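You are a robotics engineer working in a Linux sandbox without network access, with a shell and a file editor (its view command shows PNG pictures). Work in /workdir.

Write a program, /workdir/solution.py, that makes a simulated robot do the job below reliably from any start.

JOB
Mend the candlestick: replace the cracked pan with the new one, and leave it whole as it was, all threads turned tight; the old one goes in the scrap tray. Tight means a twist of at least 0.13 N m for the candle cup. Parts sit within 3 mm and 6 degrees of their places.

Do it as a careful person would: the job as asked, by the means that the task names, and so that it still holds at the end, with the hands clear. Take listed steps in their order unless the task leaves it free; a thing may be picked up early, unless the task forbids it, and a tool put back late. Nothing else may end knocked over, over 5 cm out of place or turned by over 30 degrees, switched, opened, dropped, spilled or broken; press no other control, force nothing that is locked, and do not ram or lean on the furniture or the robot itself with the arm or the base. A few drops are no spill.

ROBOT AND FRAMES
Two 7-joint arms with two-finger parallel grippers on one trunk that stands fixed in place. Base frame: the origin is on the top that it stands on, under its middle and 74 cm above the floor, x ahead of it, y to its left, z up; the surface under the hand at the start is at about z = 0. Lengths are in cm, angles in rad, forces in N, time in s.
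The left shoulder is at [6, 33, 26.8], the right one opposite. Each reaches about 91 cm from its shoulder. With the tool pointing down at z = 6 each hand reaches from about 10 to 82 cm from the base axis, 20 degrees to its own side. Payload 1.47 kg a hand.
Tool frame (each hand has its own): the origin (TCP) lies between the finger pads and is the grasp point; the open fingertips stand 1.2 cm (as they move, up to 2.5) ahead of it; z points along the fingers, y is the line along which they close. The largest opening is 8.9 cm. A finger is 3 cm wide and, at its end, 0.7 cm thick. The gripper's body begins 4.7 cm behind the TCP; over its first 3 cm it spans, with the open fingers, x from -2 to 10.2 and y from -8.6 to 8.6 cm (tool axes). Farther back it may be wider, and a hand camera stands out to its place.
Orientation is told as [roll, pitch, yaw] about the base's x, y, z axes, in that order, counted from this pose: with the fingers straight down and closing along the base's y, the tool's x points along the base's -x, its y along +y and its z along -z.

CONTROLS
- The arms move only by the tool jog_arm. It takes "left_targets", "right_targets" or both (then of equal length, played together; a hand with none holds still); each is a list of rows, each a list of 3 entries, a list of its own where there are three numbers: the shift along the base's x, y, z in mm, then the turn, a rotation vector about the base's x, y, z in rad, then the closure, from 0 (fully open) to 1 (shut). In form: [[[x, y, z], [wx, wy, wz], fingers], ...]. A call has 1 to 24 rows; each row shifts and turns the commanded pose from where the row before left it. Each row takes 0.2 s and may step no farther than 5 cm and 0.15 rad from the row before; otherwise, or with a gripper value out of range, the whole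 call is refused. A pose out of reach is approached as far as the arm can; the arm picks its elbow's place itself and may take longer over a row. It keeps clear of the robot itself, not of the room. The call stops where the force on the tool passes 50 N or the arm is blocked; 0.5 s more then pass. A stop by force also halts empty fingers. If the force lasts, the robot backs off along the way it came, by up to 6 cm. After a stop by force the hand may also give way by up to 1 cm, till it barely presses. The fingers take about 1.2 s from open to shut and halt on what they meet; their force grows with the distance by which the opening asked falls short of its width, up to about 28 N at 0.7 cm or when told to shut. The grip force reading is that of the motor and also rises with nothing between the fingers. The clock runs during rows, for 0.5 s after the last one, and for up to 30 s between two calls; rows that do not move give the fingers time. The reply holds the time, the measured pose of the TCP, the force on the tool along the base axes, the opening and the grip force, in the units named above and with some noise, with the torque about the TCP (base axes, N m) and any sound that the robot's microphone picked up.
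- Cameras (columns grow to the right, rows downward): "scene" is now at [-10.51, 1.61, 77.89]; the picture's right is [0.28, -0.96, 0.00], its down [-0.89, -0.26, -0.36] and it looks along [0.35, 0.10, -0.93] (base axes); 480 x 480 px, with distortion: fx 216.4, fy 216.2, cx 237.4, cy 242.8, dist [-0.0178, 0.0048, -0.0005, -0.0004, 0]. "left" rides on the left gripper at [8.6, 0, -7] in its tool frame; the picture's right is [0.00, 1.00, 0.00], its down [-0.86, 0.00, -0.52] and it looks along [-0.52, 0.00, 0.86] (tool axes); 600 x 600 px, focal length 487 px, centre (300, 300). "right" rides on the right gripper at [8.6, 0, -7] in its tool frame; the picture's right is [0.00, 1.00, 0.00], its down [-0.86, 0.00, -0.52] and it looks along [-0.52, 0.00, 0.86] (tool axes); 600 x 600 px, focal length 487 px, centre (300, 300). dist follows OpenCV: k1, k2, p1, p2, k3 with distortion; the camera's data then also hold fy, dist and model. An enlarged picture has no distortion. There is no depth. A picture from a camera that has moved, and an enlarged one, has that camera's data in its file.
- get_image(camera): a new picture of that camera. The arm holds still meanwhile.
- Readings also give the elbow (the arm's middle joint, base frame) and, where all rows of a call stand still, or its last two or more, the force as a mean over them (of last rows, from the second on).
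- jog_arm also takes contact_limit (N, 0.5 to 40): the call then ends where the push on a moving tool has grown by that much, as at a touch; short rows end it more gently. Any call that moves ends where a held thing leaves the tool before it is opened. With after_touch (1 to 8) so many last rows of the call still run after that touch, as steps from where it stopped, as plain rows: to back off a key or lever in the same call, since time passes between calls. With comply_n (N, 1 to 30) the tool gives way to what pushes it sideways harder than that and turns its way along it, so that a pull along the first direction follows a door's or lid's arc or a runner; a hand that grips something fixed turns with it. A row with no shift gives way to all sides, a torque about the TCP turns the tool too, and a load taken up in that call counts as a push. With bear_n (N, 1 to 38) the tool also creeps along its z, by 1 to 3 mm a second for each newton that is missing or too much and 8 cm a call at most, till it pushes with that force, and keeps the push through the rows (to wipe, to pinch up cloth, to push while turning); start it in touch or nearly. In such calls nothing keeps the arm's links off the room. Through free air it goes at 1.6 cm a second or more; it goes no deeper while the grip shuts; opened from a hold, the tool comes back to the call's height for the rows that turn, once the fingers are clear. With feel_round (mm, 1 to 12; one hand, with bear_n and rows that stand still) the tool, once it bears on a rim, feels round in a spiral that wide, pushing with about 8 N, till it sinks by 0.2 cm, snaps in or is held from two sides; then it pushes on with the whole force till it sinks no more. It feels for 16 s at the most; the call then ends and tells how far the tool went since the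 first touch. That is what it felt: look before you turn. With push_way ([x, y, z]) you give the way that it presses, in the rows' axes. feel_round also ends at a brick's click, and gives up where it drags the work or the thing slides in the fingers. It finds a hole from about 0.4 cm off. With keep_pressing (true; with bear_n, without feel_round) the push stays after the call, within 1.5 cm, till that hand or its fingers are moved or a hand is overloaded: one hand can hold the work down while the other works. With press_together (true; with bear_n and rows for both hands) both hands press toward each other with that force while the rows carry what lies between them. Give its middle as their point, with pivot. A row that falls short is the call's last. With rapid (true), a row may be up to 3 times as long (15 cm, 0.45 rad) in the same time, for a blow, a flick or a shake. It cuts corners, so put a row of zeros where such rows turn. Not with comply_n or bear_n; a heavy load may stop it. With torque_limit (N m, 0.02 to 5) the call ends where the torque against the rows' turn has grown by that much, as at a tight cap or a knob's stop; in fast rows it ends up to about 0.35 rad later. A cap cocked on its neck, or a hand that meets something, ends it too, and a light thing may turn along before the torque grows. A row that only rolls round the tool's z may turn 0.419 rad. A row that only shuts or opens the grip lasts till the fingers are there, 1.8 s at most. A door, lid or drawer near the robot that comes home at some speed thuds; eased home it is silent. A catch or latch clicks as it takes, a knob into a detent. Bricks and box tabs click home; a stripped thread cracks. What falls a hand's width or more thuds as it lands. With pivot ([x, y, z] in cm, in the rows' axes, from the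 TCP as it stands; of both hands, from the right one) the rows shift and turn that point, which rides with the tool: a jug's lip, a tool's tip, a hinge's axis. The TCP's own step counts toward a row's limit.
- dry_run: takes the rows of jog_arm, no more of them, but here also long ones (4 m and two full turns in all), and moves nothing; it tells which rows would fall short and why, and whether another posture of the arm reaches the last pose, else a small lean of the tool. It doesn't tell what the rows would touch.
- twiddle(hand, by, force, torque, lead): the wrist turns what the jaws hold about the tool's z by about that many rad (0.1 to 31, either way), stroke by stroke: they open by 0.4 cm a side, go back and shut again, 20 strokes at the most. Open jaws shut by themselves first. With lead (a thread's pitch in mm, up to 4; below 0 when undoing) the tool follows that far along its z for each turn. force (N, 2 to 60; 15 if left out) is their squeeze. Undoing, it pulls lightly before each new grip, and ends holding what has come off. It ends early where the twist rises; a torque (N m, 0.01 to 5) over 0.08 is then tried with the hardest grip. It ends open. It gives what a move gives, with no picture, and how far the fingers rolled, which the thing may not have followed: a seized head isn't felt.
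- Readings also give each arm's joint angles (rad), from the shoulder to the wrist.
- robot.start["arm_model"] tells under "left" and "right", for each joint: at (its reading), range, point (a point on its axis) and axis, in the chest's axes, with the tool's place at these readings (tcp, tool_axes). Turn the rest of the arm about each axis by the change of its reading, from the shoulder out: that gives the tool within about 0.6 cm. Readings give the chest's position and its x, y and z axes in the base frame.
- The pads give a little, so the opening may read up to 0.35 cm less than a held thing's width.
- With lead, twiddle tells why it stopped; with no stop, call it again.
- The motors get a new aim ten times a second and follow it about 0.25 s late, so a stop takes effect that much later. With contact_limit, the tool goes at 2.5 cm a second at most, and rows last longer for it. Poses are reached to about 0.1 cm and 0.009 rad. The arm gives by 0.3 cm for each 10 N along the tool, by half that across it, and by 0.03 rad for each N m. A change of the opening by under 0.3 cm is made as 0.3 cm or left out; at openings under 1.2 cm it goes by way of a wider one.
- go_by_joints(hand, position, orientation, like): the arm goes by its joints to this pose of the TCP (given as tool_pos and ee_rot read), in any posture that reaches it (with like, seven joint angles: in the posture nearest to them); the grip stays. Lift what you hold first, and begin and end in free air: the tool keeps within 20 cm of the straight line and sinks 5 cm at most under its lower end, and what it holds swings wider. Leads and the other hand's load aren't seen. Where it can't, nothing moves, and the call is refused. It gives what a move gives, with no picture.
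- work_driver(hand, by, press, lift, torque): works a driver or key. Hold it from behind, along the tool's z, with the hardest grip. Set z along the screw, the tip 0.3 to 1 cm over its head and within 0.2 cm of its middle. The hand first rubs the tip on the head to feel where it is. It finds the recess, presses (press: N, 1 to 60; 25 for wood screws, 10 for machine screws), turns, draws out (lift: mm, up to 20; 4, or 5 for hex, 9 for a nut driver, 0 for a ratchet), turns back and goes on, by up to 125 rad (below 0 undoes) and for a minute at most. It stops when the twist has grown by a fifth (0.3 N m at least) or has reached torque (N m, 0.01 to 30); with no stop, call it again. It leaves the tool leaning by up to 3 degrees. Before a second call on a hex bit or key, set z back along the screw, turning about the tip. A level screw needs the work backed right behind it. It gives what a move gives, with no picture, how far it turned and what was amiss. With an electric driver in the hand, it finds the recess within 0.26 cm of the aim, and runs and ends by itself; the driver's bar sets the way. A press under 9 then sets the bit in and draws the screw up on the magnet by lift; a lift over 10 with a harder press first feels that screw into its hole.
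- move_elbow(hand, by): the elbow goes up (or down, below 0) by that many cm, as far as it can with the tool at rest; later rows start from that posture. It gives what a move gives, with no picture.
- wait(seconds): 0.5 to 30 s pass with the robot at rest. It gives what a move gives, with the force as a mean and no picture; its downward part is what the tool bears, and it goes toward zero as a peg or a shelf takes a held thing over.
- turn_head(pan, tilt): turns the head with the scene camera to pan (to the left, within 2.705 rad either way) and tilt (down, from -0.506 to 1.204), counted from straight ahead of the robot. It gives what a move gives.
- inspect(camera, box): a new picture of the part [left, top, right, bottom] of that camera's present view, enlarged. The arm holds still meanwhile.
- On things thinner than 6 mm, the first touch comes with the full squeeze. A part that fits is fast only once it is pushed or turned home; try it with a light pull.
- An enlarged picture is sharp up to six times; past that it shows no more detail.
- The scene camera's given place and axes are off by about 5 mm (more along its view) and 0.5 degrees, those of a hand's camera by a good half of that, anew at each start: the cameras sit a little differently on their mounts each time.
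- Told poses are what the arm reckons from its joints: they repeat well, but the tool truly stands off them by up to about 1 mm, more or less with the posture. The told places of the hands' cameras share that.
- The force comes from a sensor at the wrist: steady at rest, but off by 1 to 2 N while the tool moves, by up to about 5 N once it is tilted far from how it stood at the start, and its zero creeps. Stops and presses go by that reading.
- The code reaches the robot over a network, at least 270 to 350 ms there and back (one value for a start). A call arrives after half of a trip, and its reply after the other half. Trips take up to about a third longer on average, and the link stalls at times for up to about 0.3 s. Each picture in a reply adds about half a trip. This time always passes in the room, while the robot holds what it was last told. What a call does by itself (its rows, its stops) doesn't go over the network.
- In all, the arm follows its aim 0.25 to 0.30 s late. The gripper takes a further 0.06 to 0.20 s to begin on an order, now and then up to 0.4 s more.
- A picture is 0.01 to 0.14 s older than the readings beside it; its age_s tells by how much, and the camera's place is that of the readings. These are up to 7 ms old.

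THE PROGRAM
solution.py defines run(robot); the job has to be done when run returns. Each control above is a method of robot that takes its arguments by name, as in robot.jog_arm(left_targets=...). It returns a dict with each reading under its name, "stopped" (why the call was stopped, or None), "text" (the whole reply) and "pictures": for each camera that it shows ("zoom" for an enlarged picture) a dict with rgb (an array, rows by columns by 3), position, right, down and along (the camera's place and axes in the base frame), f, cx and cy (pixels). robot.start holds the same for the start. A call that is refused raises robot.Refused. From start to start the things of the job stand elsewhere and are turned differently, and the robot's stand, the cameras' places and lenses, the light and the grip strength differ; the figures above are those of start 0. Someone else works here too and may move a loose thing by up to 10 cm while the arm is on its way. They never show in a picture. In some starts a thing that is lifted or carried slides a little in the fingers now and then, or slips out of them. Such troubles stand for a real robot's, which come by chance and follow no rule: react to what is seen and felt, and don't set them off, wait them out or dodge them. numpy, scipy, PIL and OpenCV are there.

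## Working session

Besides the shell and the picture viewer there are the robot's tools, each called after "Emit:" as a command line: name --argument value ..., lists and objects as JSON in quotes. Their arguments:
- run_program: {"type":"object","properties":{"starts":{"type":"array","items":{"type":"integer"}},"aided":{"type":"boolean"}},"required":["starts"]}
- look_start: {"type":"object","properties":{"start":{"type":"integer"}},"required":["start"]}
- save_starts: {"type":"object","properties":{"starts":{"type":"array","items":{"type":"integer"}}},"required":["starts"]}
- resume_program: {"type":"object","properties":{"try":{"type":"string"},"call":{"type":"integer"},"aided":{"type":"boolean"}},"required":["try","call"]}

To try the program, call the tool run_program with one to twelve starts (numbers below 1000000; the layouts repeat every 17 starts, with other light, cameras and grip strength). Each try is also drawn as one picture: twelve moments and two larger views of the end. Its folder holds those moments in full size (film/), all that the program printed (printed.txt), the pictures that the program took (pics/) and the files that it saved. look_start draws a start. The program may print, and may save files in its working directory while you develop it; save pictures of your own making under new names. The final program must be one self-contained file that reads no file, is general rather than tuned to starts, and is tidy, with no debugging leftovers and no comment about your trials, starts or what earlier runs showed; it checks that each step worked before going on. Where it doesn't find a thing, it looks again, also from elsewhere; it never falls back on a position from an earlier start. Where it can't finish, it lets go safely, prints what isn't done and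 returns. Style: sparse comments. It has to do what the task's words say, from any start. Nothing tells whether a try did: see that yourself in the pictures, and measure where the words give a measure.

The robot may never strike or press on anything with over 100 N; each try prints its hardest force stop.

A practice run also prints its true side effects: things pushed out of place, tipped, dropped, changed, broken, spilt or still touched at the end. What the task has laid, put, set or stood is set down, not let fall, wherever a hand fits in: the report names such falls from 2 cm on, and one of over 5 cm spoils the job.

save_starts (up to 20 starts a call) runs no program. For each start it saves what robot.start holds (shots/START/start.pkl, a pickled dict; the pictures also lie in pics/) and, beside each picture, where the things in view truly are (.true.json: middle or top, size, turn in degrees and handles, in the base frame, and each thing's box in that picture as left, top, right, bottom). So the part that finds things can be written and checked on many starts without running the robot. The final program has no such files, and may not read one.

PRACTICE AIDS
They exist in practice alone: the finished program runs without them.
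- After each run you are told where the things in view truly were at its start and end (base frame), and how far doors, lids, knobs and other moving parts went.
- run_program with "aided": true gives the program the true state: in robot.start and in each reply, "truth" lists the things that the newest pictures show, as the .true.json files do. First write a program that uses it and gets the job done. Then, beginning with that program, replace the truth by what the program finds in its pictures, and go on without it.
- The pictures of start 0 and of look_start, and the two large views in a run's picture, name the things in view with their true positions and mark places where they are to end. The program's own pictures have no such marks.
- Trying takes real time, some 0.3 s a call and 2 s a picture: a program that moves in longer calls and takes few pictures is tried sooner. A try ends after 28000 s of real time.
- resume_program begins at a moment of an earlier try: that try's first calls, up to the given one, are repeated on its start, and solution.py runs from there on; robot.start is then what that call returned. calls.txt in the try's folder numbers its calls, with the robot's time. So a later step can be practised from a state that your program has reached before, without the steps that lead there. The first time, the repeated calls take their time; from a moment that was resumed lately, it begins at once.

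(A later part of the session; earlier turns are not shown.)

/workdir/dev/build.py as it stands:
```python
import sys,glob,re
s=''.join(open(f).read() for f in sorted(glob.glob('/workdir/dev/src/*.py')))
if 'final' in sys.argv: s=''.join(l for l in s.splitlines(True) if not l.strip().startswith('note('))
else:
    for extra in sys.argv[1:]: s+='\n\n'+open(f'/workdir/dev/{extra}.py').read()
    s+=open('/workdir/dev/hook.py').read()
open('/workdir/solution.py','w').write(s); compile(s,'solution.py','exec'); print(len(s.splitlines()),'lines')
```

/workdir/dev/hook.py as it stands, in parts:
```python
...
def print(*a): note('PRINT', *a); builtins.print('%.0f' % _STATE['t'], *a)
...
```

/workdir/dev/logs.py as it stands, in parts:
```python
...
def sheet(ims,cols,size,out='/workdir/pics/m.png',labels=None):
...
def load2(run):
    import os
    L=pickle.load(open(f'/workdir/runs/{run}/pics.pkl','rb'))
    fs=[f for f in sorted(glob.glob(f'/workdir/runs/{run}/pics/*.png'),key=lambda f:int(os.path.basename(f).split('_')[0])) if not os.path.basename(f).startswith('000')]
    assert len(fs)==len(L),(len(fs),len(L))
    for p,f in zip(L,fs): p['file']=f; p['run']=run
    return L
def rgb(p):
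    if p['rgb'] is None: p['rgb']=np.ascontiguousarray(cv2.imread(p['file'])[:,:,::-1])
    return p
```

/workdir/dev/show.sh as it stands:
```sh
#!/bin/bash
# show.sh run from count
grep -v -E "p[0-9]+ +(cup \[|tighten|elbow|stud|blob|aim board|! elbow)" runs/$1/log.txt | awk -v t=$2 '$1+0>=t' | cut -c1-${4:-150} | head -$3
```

```bash
cd /workdir && dev/show.sh 031_start3 170 30 150; dev/show.sh 031_start4 170 12 200
```

```text
 172.0 c108 p31 held new pan [1.19 0.01 2.51] -34.606 0.576 5.760
 182.5 c115 p31   ! (heard: thud)
 183.7 c116 p31 FLIPPED
 206.0 c130 p34 examine new pan [ 38.36 -11.77   2.26] 178.039 0.728 [-0.65 -0.46  1.36]
 206.0 c130 p34 holds new pan [ 12.19 -12.57 -10.44] 178.039
 206.0 c130 p34 room 1.503 1.016 [ 0.03 -0.8   0.  ] 9.055
 221.3 c135 p35 reach new pan [ 0.01 -0.07  0.05] 0.900 [-0.01  0.02  0.05]
 223.6 c137 p36 reach new pan [ 0.02 -0.04  0.01] 0.909 [-0.05 -0.02  0.02]
 233.9 c143 p37 room 1.849 2.374 [-0.55  0.03  0.  ] -3.464
 251.4 c149 p38 lowered new pan True -0.008 [ 0.06 -0.02 -0.01] -1.820
 263.9 c158 p41 examine new pan [40.85 -6.2   1.44] 169.864 0.128 [ 1.06  0.53 -2.59]
 278.4 c170 p47 examine new pan [40.49 -3.42  0.92] 1.405 0.736 [ 0.   -0.09  0.02]
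 278.4 c170 p47 holds new pan [ 14.32  -4.22 -11.78] 1.405
 278.4 c170 p47 room 1.973 2.000 [ 0. -0.  0.] 0.058
 289.4 c175 p48 reach new pan [-0.05 -0.02  0.05] 0.909 [-0.02  0.01 -0.01]
 291.8 c177 p49 reach new pan [-0.01 -0.01 -0.01] 0.725 [ 0.   -0.02  0.01]
 302.2 c183 p50 held new pan [0.07 0.02 2.37] -0.122 0.841 5.720
 302.2 c183 p50 PRINT ready -0.002
 302.2 c183 p50 room 1.754 0.201 [ 0.  0. -0.] 0
 314.1 c187 p51 held new pan [0.07 0.02 2.36] -0.219 0.782 5.720
 318.2 c188 p51 lowered new pan True 0.043 [ 0.02 -0.07  0.04] 0
 323.2 c191 p51 END cpu 9.356
 178.4 c101 p30 held new pan [1.31 0.02 2.53] -34.084 0.703 5.710
 189.9 c107 p30   ! (left hand out of reach, approached as far as the arm can: row 4 (row 4: joint 5, 7 at its end (1 is at the shoulder); short by 0.7 cm and 0.052 rad))
 191.1 c108 p30   ! (left hand out of reach, approached as far as the arm can: row 1 (row 1: joint 5, 7 at its end (1 is at the shoulder); short by 0.5 cm and 0.052 rad))
 192.4 c109 p30   ! (left hand out of reach, approached as far as the arm can: row 1 (row 1: joint 5, 7 at its end (1 is at the shoulder); short by 0.5 cm and 0.052 rad))
 192.4 c109 p30 PRINT The left hand fell short of its aim.
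 192.4 c109 p30 room 1.795 0.198 [ 0.55  0.23 -0.  ] 0
 192.4 c110 p30 room 2.211 0.992 [ 0.55 -0.23  0.  ] 0
 192.4 c111 p30 room 2.211 1.390 [ 0.42 -0.42  0.  ] 0
 192.4 c112 p30 room 1.632 0.595 [ 0.59  0.   -0.  ] 0
 192.4 c113 p30 room 2.211 1.991 [-0.51  0.3   0.  ] 0
 210.4 c119 p31 held new pan [1.29 0.02 2.53] -34.125 0.670 5.710
 214.8 c120 p31 lowered new pan True -0.022 [-0.02  0.   -0.02] 0
```

```bash
cd /workdir && python dev/build.py
```

```text
1395 lines
```

Emit:
run_program --starts '[119,120,121,122,123,124,125,126,127,128,129,130]'

```text
start 119: the program ran to its end; ended at 685 s after 413 calls; force stops 0; side effects: none; picture: runs/032_start119/film.png
truly, at the start (base frame, cm): candlestick stem middle [20.4, 3.6, 7.6], turned -83.0 degrees; new pan middle [24.7, 31.3, 1.6], turned -53.0 degrees; red candle middle [20.4, 3.6, 21.0], turned -83.0 degrees; candle cup middle [20.4, 3.6, 15.3], turned -83.0 degrees; cracked pan middle [20.4, 3.6, 13.4], turned -83.0 degrees; scrap tray top [22.4, -12.4, 1.3], turned -91.0 degrees; candlestick leaflet middle [52.5, 0.6, 13.3], turned -88.0 degrees; candlestick project board middle [26.6, 5.5, 1.5], turned -91.0 degrees
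truly, at the end (base frame, cm): candlestick stem middle [20.5, 3.6, 7.6], turned -84.0 degrees; new pan middle [20.4, 3.6, 13.4], turned 21.0 degrees; red candle middle [20.4, 3.7, 21.0], turned -84.0 degrees; candle cup middle [20.5, 3.6, 15.3], turned -172.0 degrees; cracked pan middle [22.2, -12.3, 2.0], turned -32.0 degrees; scrap tray top [22.4, -12.4, 1.3], turned -91.0 degrees; candlestick project board middle [26.6, 5.5, 1.5], turned -91.0 degrees; scrap tray middle [22.4, -12.4, 2.2], turned -91.0 degrees
682 The candlestick is mended.

start 120: the program ran to its end; ended at 685 s after 412 calls; force stops 0; side effects: none; picture: runs/032_start120/film.png
truly, at the start (base frame, cm): candlestick stem middle [36.2, -4.1, 7.6], turned -112.0 degrees; new pan middle [31.3, 9.4, 1.6], turned 134.0 degrees; red candle middle [36.2, -4.1, 21.0], turned -112.0 degrees; candle cup middle [36.2, -4.1, 15.3], turned -112.0 degrees; cracked pan middle [36.2, -4.1, 13.4], turned -112.0 degrees; scrap tray top [19.3, -12.6, 1.3], turned 179.0 degrees; candlestick leaflet middle [60.3, -15.9, 13.3], turned -88.0 degrees; candlestick project board middle [31.7, -9.8, 1.5], turned -94.0 degrees; scrap tray middle [19.3, -12.6, 2.2], turned 179.0 degrees
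truly, at the end (base frame, cm): candlestick stem middle [36.1, -4.2, 7.6], turned 3.0 degrees; new pan middle [36.0, -4.1, 13.4], turned 113.0 degrees; red candle middle [36.1, -4.1, 21.0], turned -112.0 degrees; candle cup middle [36.1, -4.2, 15.3], turned 101.0 degrees; cracked pan middle [19.2, -12.4, 2.0], turned -37.0 degrees; scrap tray top [19.3, -12.6, 1.3], turned 179.0 degrees; candlestick project board middle [31.7, -9.8, 1.5], turned -94.0 degrees; candlestick leaflet middle [60.3, -15.9, 13.3], turned -88.0 degrees; scrap tray middle [19.3, -12.6, 2.2], turned 179.0 degrees
244 The candle cup has moved.
683 The candlestick is mended.

start 121: the program ran to its end; ended at 638 s after 387 calls; force stops 0; side effects: none; picture: runs/032_start121/film.png
truly, at the start (base frame, cm): candlestick stem middle [23.9, -2.6, 7.6], turned -127.0 degrees; new pan middle [29.7, 16.8, 1.6], turned -167.0 degrees; red candle middle [23.9, -2.6, 21.0], turned -127.0 degrees; candle cup middle [23.9, -2.6, 15.3], turned -127.0 degrees; cracked pan middle [23.9, -2.6, 13.4], turned -127.0 degrees; scrap tray top [25.3, -23.5, 1.3], turned -92.0 degrees; scrap tray middle [25.3, -23.5, 2.2], turned -92.0 degrees; candlestick project board middle [29.8, -5.6, 1.5], turned -92.0 degrees
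truly, at the end (base frame, cm): candlestick stem middle [23.8, -2.6, 7.6], turned -128.0 degrees; new pan middle [23.8, -2.7, 13.4], turned -173.0 degrees; red candle middle [23.8, -2.6, 21.0], turned -128.0 degrees; candle cup middle [23.8, -2.6, 15.3], turned -30.0 degrees; cracked pan middle [25.1, -23.4, 2.0], turned -66.0 degrees; scrap tray top [25.3, -23.5, 1.3], turned -92.0 degrees; candlestick project board middle [29.8, -5.6, 1.5], turned -92.0 degrees; scrap tray middle [25.3, -23.5, 2.2], turned -92.0 degrees
634 The candlestick is mended.

start 122: the program ran to its end; ended at 725 s after 426 calls; force stops 0; side effects: none; picture: runs/032_start122/film.png
truly, at the start (base frame, cm): candlestick stem middle [26.1, 0.7, 7.6], turned -90.0 degrees; new pan middle [24.9, 20.3, 1.6], turned -100.0 degrees; red candle middle [26.1, 0.7, 21.0], turned -90.0 degrees; candle cup middle [26.1, 0.7, 15.3], turned -90.0 degrees; cracked pan middle [26.1, 0.7, 13.4], turned -90.0 degrees; scrap tray top [23.7, -21.5, 1.3], turned -100.0 degrees
truly, at the end (base frame, cm): candlestick stem middle [26.2, 0.7, 7.6], turned -92.0 degrees; new pan middle [26.3, 0.8, 13.4], turned -138.0 degrees; red candle middle [26.3, 0.8, 21.0], turned -91.0 degrees; candle cup middle [26.2, 0.7, 15.3], turned 1.0 degrees; cracked pan middle [23.6, -21.5, 2.0], turned -24.0 degrees; scrap tray top [23.7, -21.5, 1.3], turned -100.0 degrees; candlestick project board middle [30.8, -4.5, 1.5], turned -100.0 degrees
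723 The candlestick is mended.

start 123: the program ran to its end; ended at 673 s after 397 calls; force stops 0; side effects: none; picture: runs/032_start123/film.png
truly, at the start (base frame, cm): candlestick stem middle [37.6, 1.2, 7.6], turned -128.0 degrees; new pan middle [21.3, 11.2, 1.6], turned 78.0 degrees; red candle middle [37.6, 1.2, 21.0], turned -128.0 degrees; candle cup middle [37.6, 1.2, 15.3], turned -128.0 degrees; cracked pan middle [37.6, 1.2, 13.4], turned -128.0 degrees; scrap tray top [27.9, -16.1, 1.3], turned -89.0 degrees; scrap tray middle [27.9, -16.1, 2.2], turned -89.0 degrees; candlestick leaflet middle [57.9, -2.3, 13.3], turned -90.0 degrees; candlestick project board middle [31.7, 2.0, 1.5], turned -89.0 degrees
truly, at the end (base frame, cm): candlestick stem middle [37.6, 1.2, 7.6], turned -127.0 degrees; new pan middle [37.5, 1.2, 13.4], turned 40.0 degrees; red candle middle [37.6, 1.2, 21.0], turned -127.0 degrees; candle cup middle [37.6, 1.2, 15.3], turned -137.0 degrees; cracked pan middle [27.5, -16.1, 2.0], turned -90.0 degrees; scrap tray top [28.0, -16.1, 1.3], turned -89.0 degrees; candlestick leaflet middle [57.9, -2.3, 13.3], turned -90.0 degrees; candlestick project board middle [31.7, 1.9, 1.5], turned -89.0 degrees; scrap tray middle [28.0, -16.1, 2.2], turned -89.0 degrees
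670 The candlestick is mended.

start 124: the program ran to its end; ended at 653 s after 401 calls; force stops 0; side effects: none; picture: runs/032_start124/film.png
truly, at the start (base frame, cm): candlestick stem middle [35.2, 8.9, 7.6], turned -104.0 degrees; new pan middle [23.3, 9.2, 1.6], turned 153.0 degrees; red candle middle [35.2, 8.9, 21.0], turned -104.0 degrees; candle cup middle [35.2, 8.9, 15.3], turned -104.0 degrees; cracked pan middle [35.2, 8.9, 13.4], turned -104.0 degrees; scrap tray top [27.8, -11.3, 1.3], turned -91.0 degrees; candlestick leaflet middle [58.4, 0.5, 13.3], turned -89.0 degrees; scrap tray middle [27.8, -11.3, 2.2], turned -91.0 degrees; mirror leaflet middle [62.9, 3.0, 81.3], turned -90.0 degrees; candlestick project board middle [32.2, 6.6, 1.5], turned -91.0 degrees
truly, at the end (base frame, cm): candlestick stem middle [35.1, 8.7, 7.6], turned -108.0 degrees; new pan middle [35.2, 8.7, 13.4], turned 174.0 degrees; red candle middle [35.2, 8.6, 21.0], turned 179.0 degrees; candle cup middle [35.1, 8.7, 15.3], turned -174.0 degrees; cracked pan middle [27.5, -11.2, 2.0], turned -71.0 degrees; scrap tray top [27.8, -11.3, 1.3], turned -91.0 degrees; candlestick leaflet middle [58.4, 0.5, 13.3], turned -89.0 degrees; candlestick project board middle [32.2, 6.6, 1.5], turned -91.0 degrees; scrap tray middle [27.8, -11.3, 2.2], turned -91.0 degrees; mirror leaflet middle [62.9, 3.0, 81.3], turned -90.0 degrees
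651 The candlestick is mended.

start 125: the program ran to its end; ended at 679 s after 400 calls; force stops 0; side effects: none; picture: runs/032_start125/film.png
truly, at the start (base frame, cm): candlestick stem middle [30.6, 6.5, 7.6], turned -105.0 degrees; new pan middle [24.1, 28.5, 1.6], turned 147.0 degrees; red candle middle [30.6, 6.5, 21.0], turned -105.0 degrees; candle cup middle [30.6, 6.5, 15.3], turned -105.0 degrees; cracked pan middle [30.6, 6.5, 13.4], turned -105.0 degrees; scrap tray top [23.5, -7.2, 1.3], turned -100.0 degrees; candlestick leaflet middle [61.9, 1.6, 13.3], turned -90.0 degrees; scrap tray middle [23.5, -7.2, 2.2], turned -100.0 degrees; candlestick project board middle [30.5, 9.9, 1.5], turned -100.0 degrees
truly, at the end (base frame, cm): candlestick stem middle [30.6, 6.5, 7.6], turned -106.0 degrees; new pan middle [30.7, 6.6, 13.4], turned -137.0 degrees; red candle middle [30.7, 6.5, 21.0], turned -151.0 degrees; candle cup middle [30.6, 6.5, 15.3], turned 15.0 degrees; cracked pan middle [23.4, -7.4, 2.0], turned -102.0 degrees; scrap tray top [23.5, -7.2, 1.3], turned -100.0 degrees; candlestick project board middle [30.5, 9.9, 1.5], turned -100.0 degrees; scrap tray middle [23.5, -7.2, 2.2], turned -100.0 degrees; candlestick leaflet middle [61.9, 1.6, 13.3], turned -90.0 degrees
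675 The candlestick is mended.

start 126: the program ran to its end; ended at 667 s after 414 calls; force stops 0; side effects: none; picture: runs/032_start126/film.png
truly, at the start (base frame, cm): candlestick stem middle [29.1, 3.5, 7.6], turned -94.0 degrees; new pan middle [15.8, 5.8, 1.6], turned 81.0 degrees; red candle middle [29.1, 3.5, 21.0], turned -94.0 degrees; candle cup middle [29.1, 3.5, 15.3], turned -94.0 degrees; cracked pan middle [29.1, 3.5, 13.4], turned -94.0 degrees; scrap tray top [22.0, -11.0, 1.3], turned -94.0 degrees; mirror leaflet middle [57.9, 8.0, 81.3], turned -90.0 degrees
truly, at the end (base frame, cm): candlestick stem middle [29.1, 3.5, 7.6], turned -94.0 degrees; new pan middle [29.2, 3.5, 13.4], turned 98.0 degrees; red candle middle [29.1, 3.6, 21.0], turned -93.0 degrees; candle cup middle [29.1, 3.5, 15.3], turned 2.0 degrees; cracked pan middle [21.9, -10.8, 2.0], turned -81.0 degrees; scrap tray top [22.0, -11.0, 1.3], turned -94.0 degrees; candlestick project board middle [27.3, 6.7, 1.5], turned -94.0 degrees; candlestick leaflet middle [55.9, 3.5, 13.3], turned -87.0 degrees; scrap tray middle [22.0, -11.0, 2.2], turned -94.0 degrees
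665 The candlestick is mended.

start 127: the program ran to its end; ended at 652 s after 404 calls; force stops 0; side effects: none; picture: runs/032_start127/film.png
truly, at the start (base frame, cm): candlestick stem middle [25.1, -8.6, 7.6], turned -94.0 degrees; new pan middle [25.9, 18.9, 1.6], turned -17.0 degrees; red candle middle [25.1, -8.6, 21.0], turned -94.0 degrees; candle cup middle [25.1, -8.6, 15.3], turned -94.0 degrees; cracked pan middle [25.1, -8.6, 13.4], turned -94.0 degrees; scrap tray top [21.7, -22.0, 1.3], turned -93.0 degrees; candlestick leaflet middle [56.7, -1.8, 13.3], turned -89.0 degrees; scrap tray middle [21.7, -22.0, 2.2], turned -93.0 degrees; candlestick project board middle [26.7, -4.2, 1.5], turned -93.0 degrees
truly, at the end (base frame, cm): candlestick stem middle [25.1, -8.6, 7.6], turned -95.0 degrees; new pan middle [25.2, -8.7, 13.4], turned -23.0 degrees; red candle middle [25.1, -8.6, 21.0], turned -95.0 degrees; candle cup middle [25.1, -8.6, 15.3], turned 177.0 degrees; cracked pan middle [21.9, -21.9, 2.0], turned 1.0 degrees; scrap tray top [21.7, -22.0, 1.3], turned -93.0 degrees; candlestick project board middle [26.7, -4.2, 1.5], turned -93.0 degrees; scrap tray middle [21.7, -22.0, 2.2], turned -93.0 degrees
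650 The candlestick is mended.

start 128: the program ran to its end; ended at 796 s after 467 calls; force stops 0; side effects: none; picture: runs/032_start128/film.png
truly, at the start (base frame, cm): candlestick stem middle [24.3, 2.3, 7.6], turned -81.0 degrees; new pan middle [20.3, 19.0, 1.6], turned 36.0 degrees; red candle middle [24.3, 2.3, 21.0], turned -81.0 degrees; candle cup middle [24.3, 2.3, 15.3], turned -81.0 degrees; cracked pan middle [24.3, 2.3, 13.4], turned -81.0 degrees; scrap tray top [21.3, -20.1, 1.3], turned -92.0 degrees; candlestick leaflet middle [52.2, -2.8, 13.3], turned -91.0 degrees; scrap tray middle [21.3, -20.1, 2.2], turned -92.0 degrees; candlestick project board middle [26.0, -2.3, 1.5], turned -92.0 degrees
truly, at the end (base frame, cm): candlestick stem middle [24.3, 2.3, 7.6], turned -82.0 degrees; new pan middle [24.3, 2.4, 13.4], turned 137.0 degrees; red candle middle [24.3, 2.4, 21.0], turned -70.0 degrees; candle cup middle [24.3, 2.3, 15.3], turned -46.0 degrees; cracked pan middle [21.2, -20.2, 2.0], turned -50.0 degrees; scrap tray top [21.4, -20.1, 1.3], turned -92.0 degrees; candlestick project board middle [26.0, -2.3, 1.5], turned -92.0 degrees; candlestick leaflet middle [52.2, -2.8, 13.3], turned -91.0 degrees
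238 The candle cup slipped out of the fingers.
794 The candlestick is mended.

start 129: the program ran to its end; ended at 732 s after 421 calls; force stops 0; side effects: none; picture: runs/032_start129/film.png
truly, at the start (base frame, cm): candlestick stem middle [33.8, 6.1, 7.6], turned -47.0 degrees; new pan middle [18.7, 1.6, 1.5], turned -37.0 degrees; red candle middle [33.8, 6.1, 21.0], turned -47.0 degrees; candle cup middle [33.8, 6.1, 15.3], turned -47.0 degrees; cracked pan middle [33.8, 6.1, 13.4], turned -47.0 degrees; scrap tray top [27.1, -15.5, 1.3], turned -93.0 degrees; candlestick leaflet middle [58.7, 13.2, 13.3], turned -87.0 degrees; mirror leaflet middle [62.9, 8.0, 81.3], turned -90.0 degrees; scrap tray middle [27.1, -15.5, 2.2], turned -93.0 degrees; candlestick project board middle [32.0, 2.3, 1.5], turned -93.0 degrees
truly, at the end (base frame, cm): candlestick stem middle [33.8, 6.1, 7.6], turned -47.0 degrees; new pan middle [33.8, 6.0, 13.4], turned -151.0 degrees; red candle middle [33.7, 6.1, 21.0], turned -47.0 degrees; candle cup middle [33.8, 6.1, 15.3], turned -127.0 degrees; cracked pan middle [26.7, -15.2, 2.0], turned -35.0 degrees; scrap tray top [27.1, -15.5, 1.3], turned -93.0 degrees; candlestick project board middle [32.0, 2.3, 1.5], turned -93.0 degrees; candlestick leaflet middle [58.7, 13.2, 13.3], turned -87.0 degrees
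730 The candlestick is mended.

start 130: the program ran to its end; ended at 711 s after 412 calls; force stops 0; side effects: none; picture: runs/032_start130/film.png
truly, at the start (base frame, cm): candlestick stem middle [26.7, 1.9, 7.6], turned -116.0 degrees; new pan middle [31.3, 14.1, 1.6], turned 124.0 degrees; red candle middle [26.7, 1.9, 21.0], turned -116.0 degrees; candle cup middle [26.7, 1.9, 15.3], turned -116.0 degrees; cracked pan middle [26.7, 1.9, 13.4], turned -116.0 degrees; scrap tray top [24.8, -19.3, 1.3], turned -96.0 degrees; candlestick project board middle [30.8, -1.8, 1.5], turned -96.0 degrees; candlestick leaflet middle [59.6, -7.5, 13.3], turned -88.0 degrees
truly, at the end (base frame, cm): candlestick stem middle [26.8, 1.9, 7.6], turned -117.0 degrees; new pan middle [26.8, 1.9, 13.4], turned 80.0 degrees; red candle middle [26.8, 1.9, 21.0], turned -117.0 degrees; candle cup middle [26.8, 1.9, 15.3], turned 167.0 degrees; cracked pan middle [24.6, -19.0, 2.0], turned -109.0 degrees; scrap tray top [24.8, -19.3, 1.3], turned -96.0 degrees; candlestick project board middle [30.8, -1.8, 1.5], turned -96.0 degrees; scrap tray middle [24.8, -19.3, 2.2], turned -96.0 degrees
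709 The candlestick is mended.
```

```bash
cd /workdir; awk '$1+0>=105 && $1+0<=345' runs/032_start120/log.txt | grep -v elbow | cut -c1-150; for s in 119 120 121 122 123 124 125 126 127 128 129 130; do echo -n "$s: "; grep tighten runs/032_start$s/log.txt | awk '{printf "%s ",$5}'; echo; done
```

```text
 113.6 c68 p22 examine candle [38.87  9.75  0.87] 0.143 0.684 [-0.03  0.02 -0.1 ]
 113.6 c68 p22 holds candle [-0.06 -0.03 -0.03] 0.143
 113.6 c68 p22 STEP take_cup_off
 121.0 c74 p25 examine candle cup [36.22 -4.12 13.06] 0.216 0.700 [ 0.01  0.01 -0.04]
 130.8 c78 p26 reach candle cup [-0.   -0.02 -0.01] 0.707 [ 0.   -0.04 -0.  ]
 133.9 c80 p27 reach candle cup [0.04 0.06 0.07] 0.775 [-0.03  0.04 -0.  ]
 138.7 c84 p29 cup [-0.01  0.01 12.18] 0.085 0.713 0.010
 149.6 c91 p31 cup [ 0.   -0.03 12.23] 0.491 0.666 0.000
 160.5 c98 p33 cup [ 0.   -0.03 12.3 ] 0.535 0.633 0.010
 171.2 c105 p35 cup [-0.   -0.04 12.36] 0.314 0.658 0.000
 182.2 c112 p37 cup [ 0.01 -0.01 12.44] 0.374 0.579 0.000
 192.7 c119 p39 cup [-0.02  0.   12.48] 0.144 0.666 0.000
 204.8 c126 p41 cup [-0.02 -0.   12.57] 0.111 0.683 0.000
 215.7 c133 p43 cup [ 0.04  0.01 12.63] 0.362 0.666 0.000
 226.7 c140 p45 cup [ 0.    0.04 12.68] 0.190 0.649 0.000
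 243.8 c150 p47 cup [-0.17 -0.17 12.95] 5.556 0.299 0.000
 243.8 c150 p47 PRINT The candle cup has moved.
 251.6 c157 p50 examine candle cup [36.24 -4.14 13.55] 0.489 0.642 [ 0.08 -0.02 -0.78]
 258.3 c161 p51 reach candle cup [0.06 0.1  0.1 ] 0.691 [-0.03  0.03 -0.01]
 263.2 c165 p53 cup [-0.02 -0.04 12.69] 0.296 0.674 0.010
 276.9 c172 p54 held candle cup [-0.14  0.    4.03] -0.104 0.608 2.880
 276.9 c172 p54 room 3.146 0.000 [ 0.  0. -0.] 0
 287.8 c176 p55 held candle cup [-0.15  0.    4.04] -0.273 0.598 2.880
 287.8 c176 p55 aim board [0. 0. 0.] 1
 292.4 c177 p55 lowered candle cup True -0.025 [-0.02  0.07 -0.03] 0.000
 306.9 c187 p58 examine candle cup [ 34.27 -20.16   0.83] 0.400 0.631 [-0.    0.03 -0.04]
 306.9 c187 p58 holds candle cup [-0.02  0.1  -0.07] 0.400
 306.9 c187 p58 STEP scrap_old_pan
 314.6 c193 p61 examine scrap tray [ 19.2 -12.6   0.9] 0.000 0.696 [0.6 0.2 0. ]
 322.1 c199 p64 examine cracked pan [36.03 -4.16 12.65] 0.939 0.687 [-0.18 -0.02 -0.05]
 322.1 c199 p64 holds cracked pan [16.83  8.44 11.35] 0.939
 322.1 c199 p64 room 3.669 0.000 [ 0. -0.  0.] 0.379
 330.9 c204 p65 reach cracked pan [-0.02  0.04 -0.02] 0.577 [ 0.04 -0.04  0.03]
 341.2 c210 p66 held cracked pan [0.04 0.01 2.3 ] 0.016 0.687 5.680
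 341.2 c210 p66 room 1.009 0.200 [-0. -0.  0.] 0
119: 0.070 0.070 0.090 0.140 0.150 0.190 0.210 0.190 0.160 0.170 0.150 0.170 0.170 
120: 0.060 0.050 0.080 0.100 0.160 0.160 0.130 0.120 0.120 0.170 0.210 0.280 
121: 0.055 0.075 0.105 0.195 0.185 0.245 
122: 0.060 0.080 0.130 0.120 0.160 0.180 0.230 
123: 0.060 0.060 0.070 0.110 0.130 0.160 0.160 0.200 0.230 
124: 0.060 0.070 0.070 0.100 0.120 0.150 0.150 0.210 0.240 
125: 0.090 0.080 0.150 0.170 0.230 
126: 0.050 0.070 0.090 0.110 0.130 0.140 0.210 0.260 
127: 0.055 0.075 0.105 0.115 0.165 0.245 
128: 0.070 0.060 0.080 0.150 0.130 0.170 0.100 0.080 0.230 
129: 0.070 0.080 0.120 0.150 0.180 0.250 
130: 0.075 0.105 0.065 0.075 0.035 0.085 0.075 0.145 0.145 0.175 0.225 
```

```bash
cd /workdir && sed -n 139,151p runs/032_start120/calls.txt; ls runs/032_start120; python - <<'E'
import sys; sys.path[:0]=['dev']
from tl import *
L=load2('032_start120')
sheet([(255*(rgb(L[i])['rgb']/255.)**0.7).astype(np.uint8) for i in (43,44,45,46)],4,380)
for i in (43,44,45,46): l=L[i]['last']; print(l['time_s'],l['left_tool_pos'],l['left_force'])
E
for r in runs/03[2]*/ runs/027*/ runs/025*/; do grep -E "p[0-9]+ (cup \[|held candle cup|STEP scrap)" $r/log.txt | awk '/STEP|held/{exit} {printf "%d:%s ", $1-t, $(NF-3); t=$1} END{print ""}' | tr -d ']' | awk '{print $(NF-2),$(NF-1),$NF,NF}'; done | paste - - - -
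```

```text
139 226.7 s jog_arm
140 227.1 s get_image
141 228.4 s jog_arm
142 230.1 s jog_arm
143 232.8 s jog_arm
144 236.1 s jog_arm
145 237.7 s jog_arm
146 239.3 s jog_arm
147 240.7 s jog_arm
148 241.1 s get_image
149 243.8 s jog_arm
150 244.2 s get_image
151 245.7 s jog_arm
calls.txt
film
film.png
log.txt
pics
pics.pkl
printed.txt
solution.py
223.7 [36.29, -4.1, 17.72] [0.0, 0.3, -0.2]
226.7 [36.33, -4.11, 17.73] [0.1, 0.2, 0.0]
240.7 [36.24, -4.11, 18.48] [0.2, 0.3, -0.4]
243.8 [36.21, -4.07, 18.43] [0.1, 0.2, -0.3]
11:12.54 10:12.62 10:12.68 8	11:12.68 17:12.95 19:12.69 11	10:12.57 10:12.62 10: 9	11:12.54 11:12.62 10:12.68 9
10: 10:12.65 10:12.69 10	10:12.58 10:12.64 10:12.65 10	12:12.54 12:12.61 10:12.67 9	10:12.56 10:12.61 10:12.68 9
12:12.55 10:12.62 10: 10	10:12.54 10:12.62 10: 8	11: 10:12.56 11:12.55 10	11:12.59 10:12.65 11:12.66 10
10:12.55 10:12.61 10:12.68 9	10:12.56 10:12.61 10:12.68 8	10:12.55 10:12.61 10:12.66 9	10:12.53 10:12.59 10:12.68 8
10:12.55 10:12.59 10:12.58 10	10:12.56 12:12.61 10:12.68 9	10:12.54 10:12.62 10:12.67 9	10:12.56 10:12.65 10:12.71 9
10:12.57 10:12.63 10: 9	11:12.56 10:12.64 11:12.67 9	10:12.56 10:12.62 10:12.62 10	12:12.55 10:12.63 12: 8
10:12.62 10:12.66 10:12.65 10	12:12.56 10:12.63 10:12.69 8	12:12.56 10:12.64 10:12.68 9	10:12.57 10:12.62 10:12.68 8
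```

View /workdir/pics/m.png

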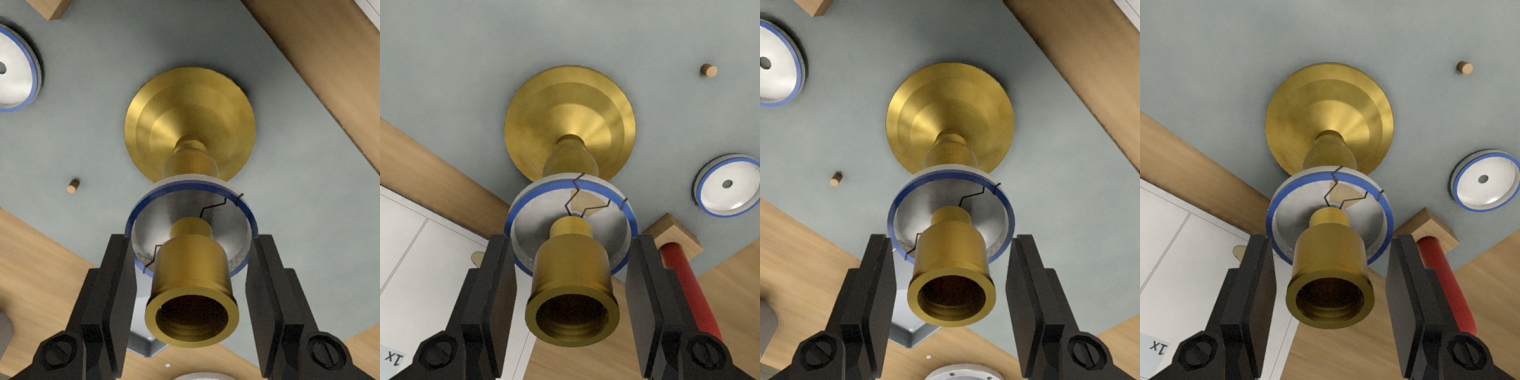

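```bash
cd /workdir && awk '$1+0>=450 && $1+0<=640' runs/032_start120/log.txt | grep -v -E "elbow|tighten|stud" | cut -c1-130; python - <<'E'
import sys; sys.path[:0]=['dev']
from tl import *
L=load2('032_start120')
idx=list(range(27,53,2))
sheet([(255*(rgb(L[i])['rgb'][250:550,150:450]/255.)**0.7).astype(np.uint8) for i in idx],7,215,labels=[str(i) for i in idx])
E
```

```text
 457.1 c280 p88 held candle cup [-0.02 -0.01  4.09] 0.022 0.596 2.880
 457.1 c280 p88 room 3.936 0.000 [-0. -0.  0.] 0
 461.2 c284 p89 held candle cup [-0.01 -0.01  4.09] -0.031 0.641 2.880
 461.2 c284 p89 aim candlestick [ 0. -0. -0.] 0.714
 467.9 c289 p91 lowered candle cup True 0.008 [0.   0.03 0.01] 0.000
 480.6 c298 p94 examine candle cup [36.06 -4.18 13.57] 0.637 0.661 [ 0.01 -0.01 -0.04]
 480.6 c298 p94 holds candle cup [ 0.01  0.02 -0.03] 0.637
 487.4 c302 p95 reach candle cup [-0.11 -0.06  0.09] 0.788 [ 0.04 -0.    0.04]
 492.0 c306 p97 cup [-0.02  0.05 12.67] 0.181 0.646 0.010
 506.9 c313 p99 cup [-0.04  0.01 12.63] 0.541 0.587 0.010
 520.3 c320 p101 cup [-0.03  0.05 12.56] 0.223 0.674 0.010
 533.9 c327 p103 cup [-0.02  0.03 12.48] 0.364 0.586 0.000
 549.2 c334 p105 cup [-0.02  0.1  12.41] 0.300 0.596 0.000
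 564.3 c341 p107 cup [ 0.03  0.06 12.36] 0.417 0.685 0.000
 578.4 c348 p109 cup [-0.03  0.05 12.3 ] 0.124 0.698 0.000
 592.7 c355 p111 cup [-0.01  0.02 12.23] 0.482 0.609 0.000
 625.8 c373 p111 STEP put_candle_in
 633.7 c380 p114 examine candle [38.87  9.74  0.88] 0.136 0.756 [ 0.01 -0.01  0.  ]
 633.7 c380 p114 holds candle [  2.84  13.9  -14.26] 0.136
 633.7 c380 p114 room 2.259 0.000 [ 0. -0.  0.] 0.145
```

View /workdir/pics/m.png

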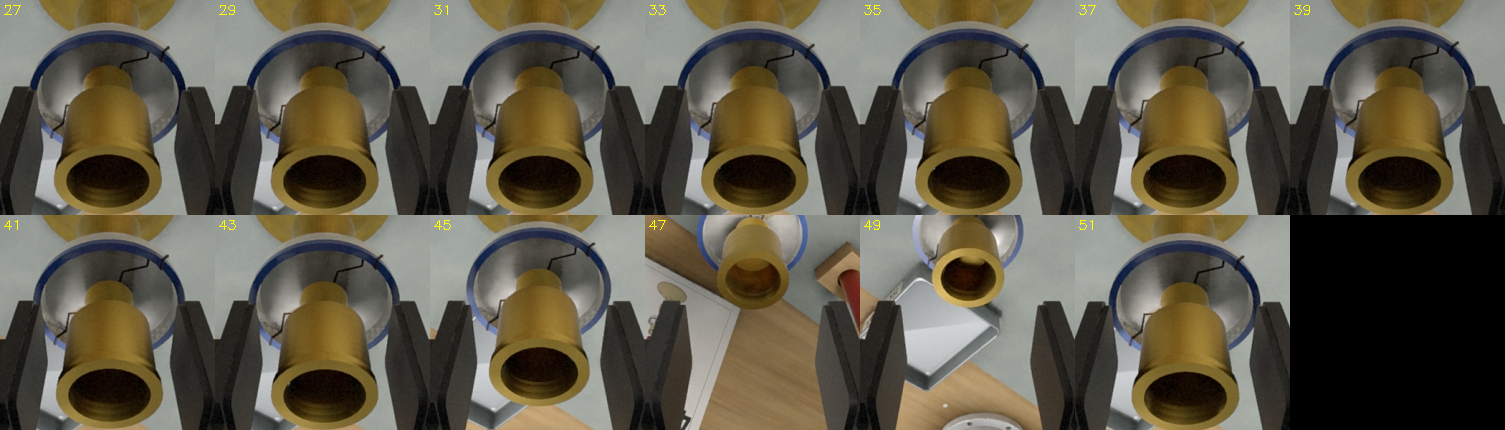

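```bash
cd /workdir && sed -n 355,362p runs/032_start120/calls.txt; cat > solution.py <<'E'
def run(robot):
    robot.get_image(camera='left')
E
```

```text
355 593.1 s get_image
356 594.5 s jog_arm
357 596.1 s jog_arm
358 601.3 s jog_arm
359 602.4 s jog_arm
360 604.1 s jog_arm
361 605.8 s jog_arm
362 607.5 s jog_arm
```

Emit:
resume_program --try "032_start120" --call 355

```text
start 120: the program ran to its end; ended at 594 s after 1 calls; force stops 0; side effects: none; picture: runs/033_start120/film.png
truly, at the start (base frame, cm): candlestick stem middle [36.2, -4.1, 7.6], turned -112.0 degrees; new pan middle [31.3, 9.4, 1.6], turned 134.0 degrees; red candle middle [36.2, -4.1, 21.0], turned -112.0 degrees; candle cup middle [36.2, -4.1, 15.3], turned -112.0 degrees; cracked pan middle [36.2, -4.1, 13.4], turned -112.0 degrees; scrap tray top [19.3, -12.6, 1.3], turned 179.0 degrees; candlestick leaflet middle [60.3, -15.9, 13.3], turned -88.0 degrees; candlestick project board middle [31.7, -9.8, 1.5], turned -94.0 degrees; scrap tray middle [19.3, -12.6, 2.2], turned 179.0 degrees
truly, at the end (base frame, cm): candlestick stem middle [36.0, -4.1, 7.6], turned 4.0 degrees; new pan middle [36.0, -4.1, 13.4], turned 114.0 degrees; red candle middle [38.9, 9.8, 6.8], turned -96.0 degrees; candle cup middle [36.0, -4.1, 15.4], turned -78.0 degrees; cracked pan middle [19.2, -12.4, 2.0], turned -37.0 degrees; scrap tray top [19.3, -12.6, 1.3], turned 179.0 degrees; candlestick project board middle [31.7, -9.8, 1.5], turned -94.0 degrees; scrap tray middle [19.3, -12.6, 2.2], turned 179.0 degrees; candlestick leaflet middle [60.3, -15.9, 13.3], turned -88.0 degrees
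```

Emit:
resume_program --try "032_start120" --call 165

```text
start 120: the program ran to its end; ended at 264 s after 1 calls; force stops 0; side effects: none; picture: runs/034_start120/film.png
truly, at the start (base frame, cm): candlestick stem middle [36.2, -4.1, 7.6], turned -112.0 degrees; new pan middle [31.3, 9.4, 1.6], turned 134.0 degrees; red candle middle [36.2, -4.1, 21.0], turned -112.0 degrees; candle cup middle [36.2, -4.1, 15.3], turned -112.0 degrees; cracked pan middle [36.2, -4.1, 13.4], turned -112.0 degrees; scrap tray top [19.3, -12.6, 1.3], turned 179.0 degrees; candlestick leaflet middle [60.3, -15.9, 13.3], turned -88.0 degrees; candlestick project board middle [31.7, -9.8, 1.5], turned -94.0 degrees; scrap tray middle [19.3, -12.6, 2.2], turned 179.0 degrees
truly, at the end (base frame, cm): candlestick stem middle [36.2, -4.1, 7.6], turned -112.0 degrees; new pan middle [31.3, 9.4, 1.6], turned 134.0 degrees; red candle middle [38.9, 9.8, 6.8], turned -96.0 degrees; candle cup middle [36.2, -4.1, 15.8], turned 99.0 degrees; cracked pan middle [36.2, -4.1, 13.4], turned -112.0 degrees; scrap tray top [19.3, -12.6, 1.3], turned 179.0 degrees; candlestick project board middle [31.7, -9.8, 1.5], turned -94.0 degrees; scrap tray middle [19.3, -12.6, 2.2], turned 179.0 degrees; candlestick leaflet middle [60.3, -15.9, 13.3], turned -88.0 degrees
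```

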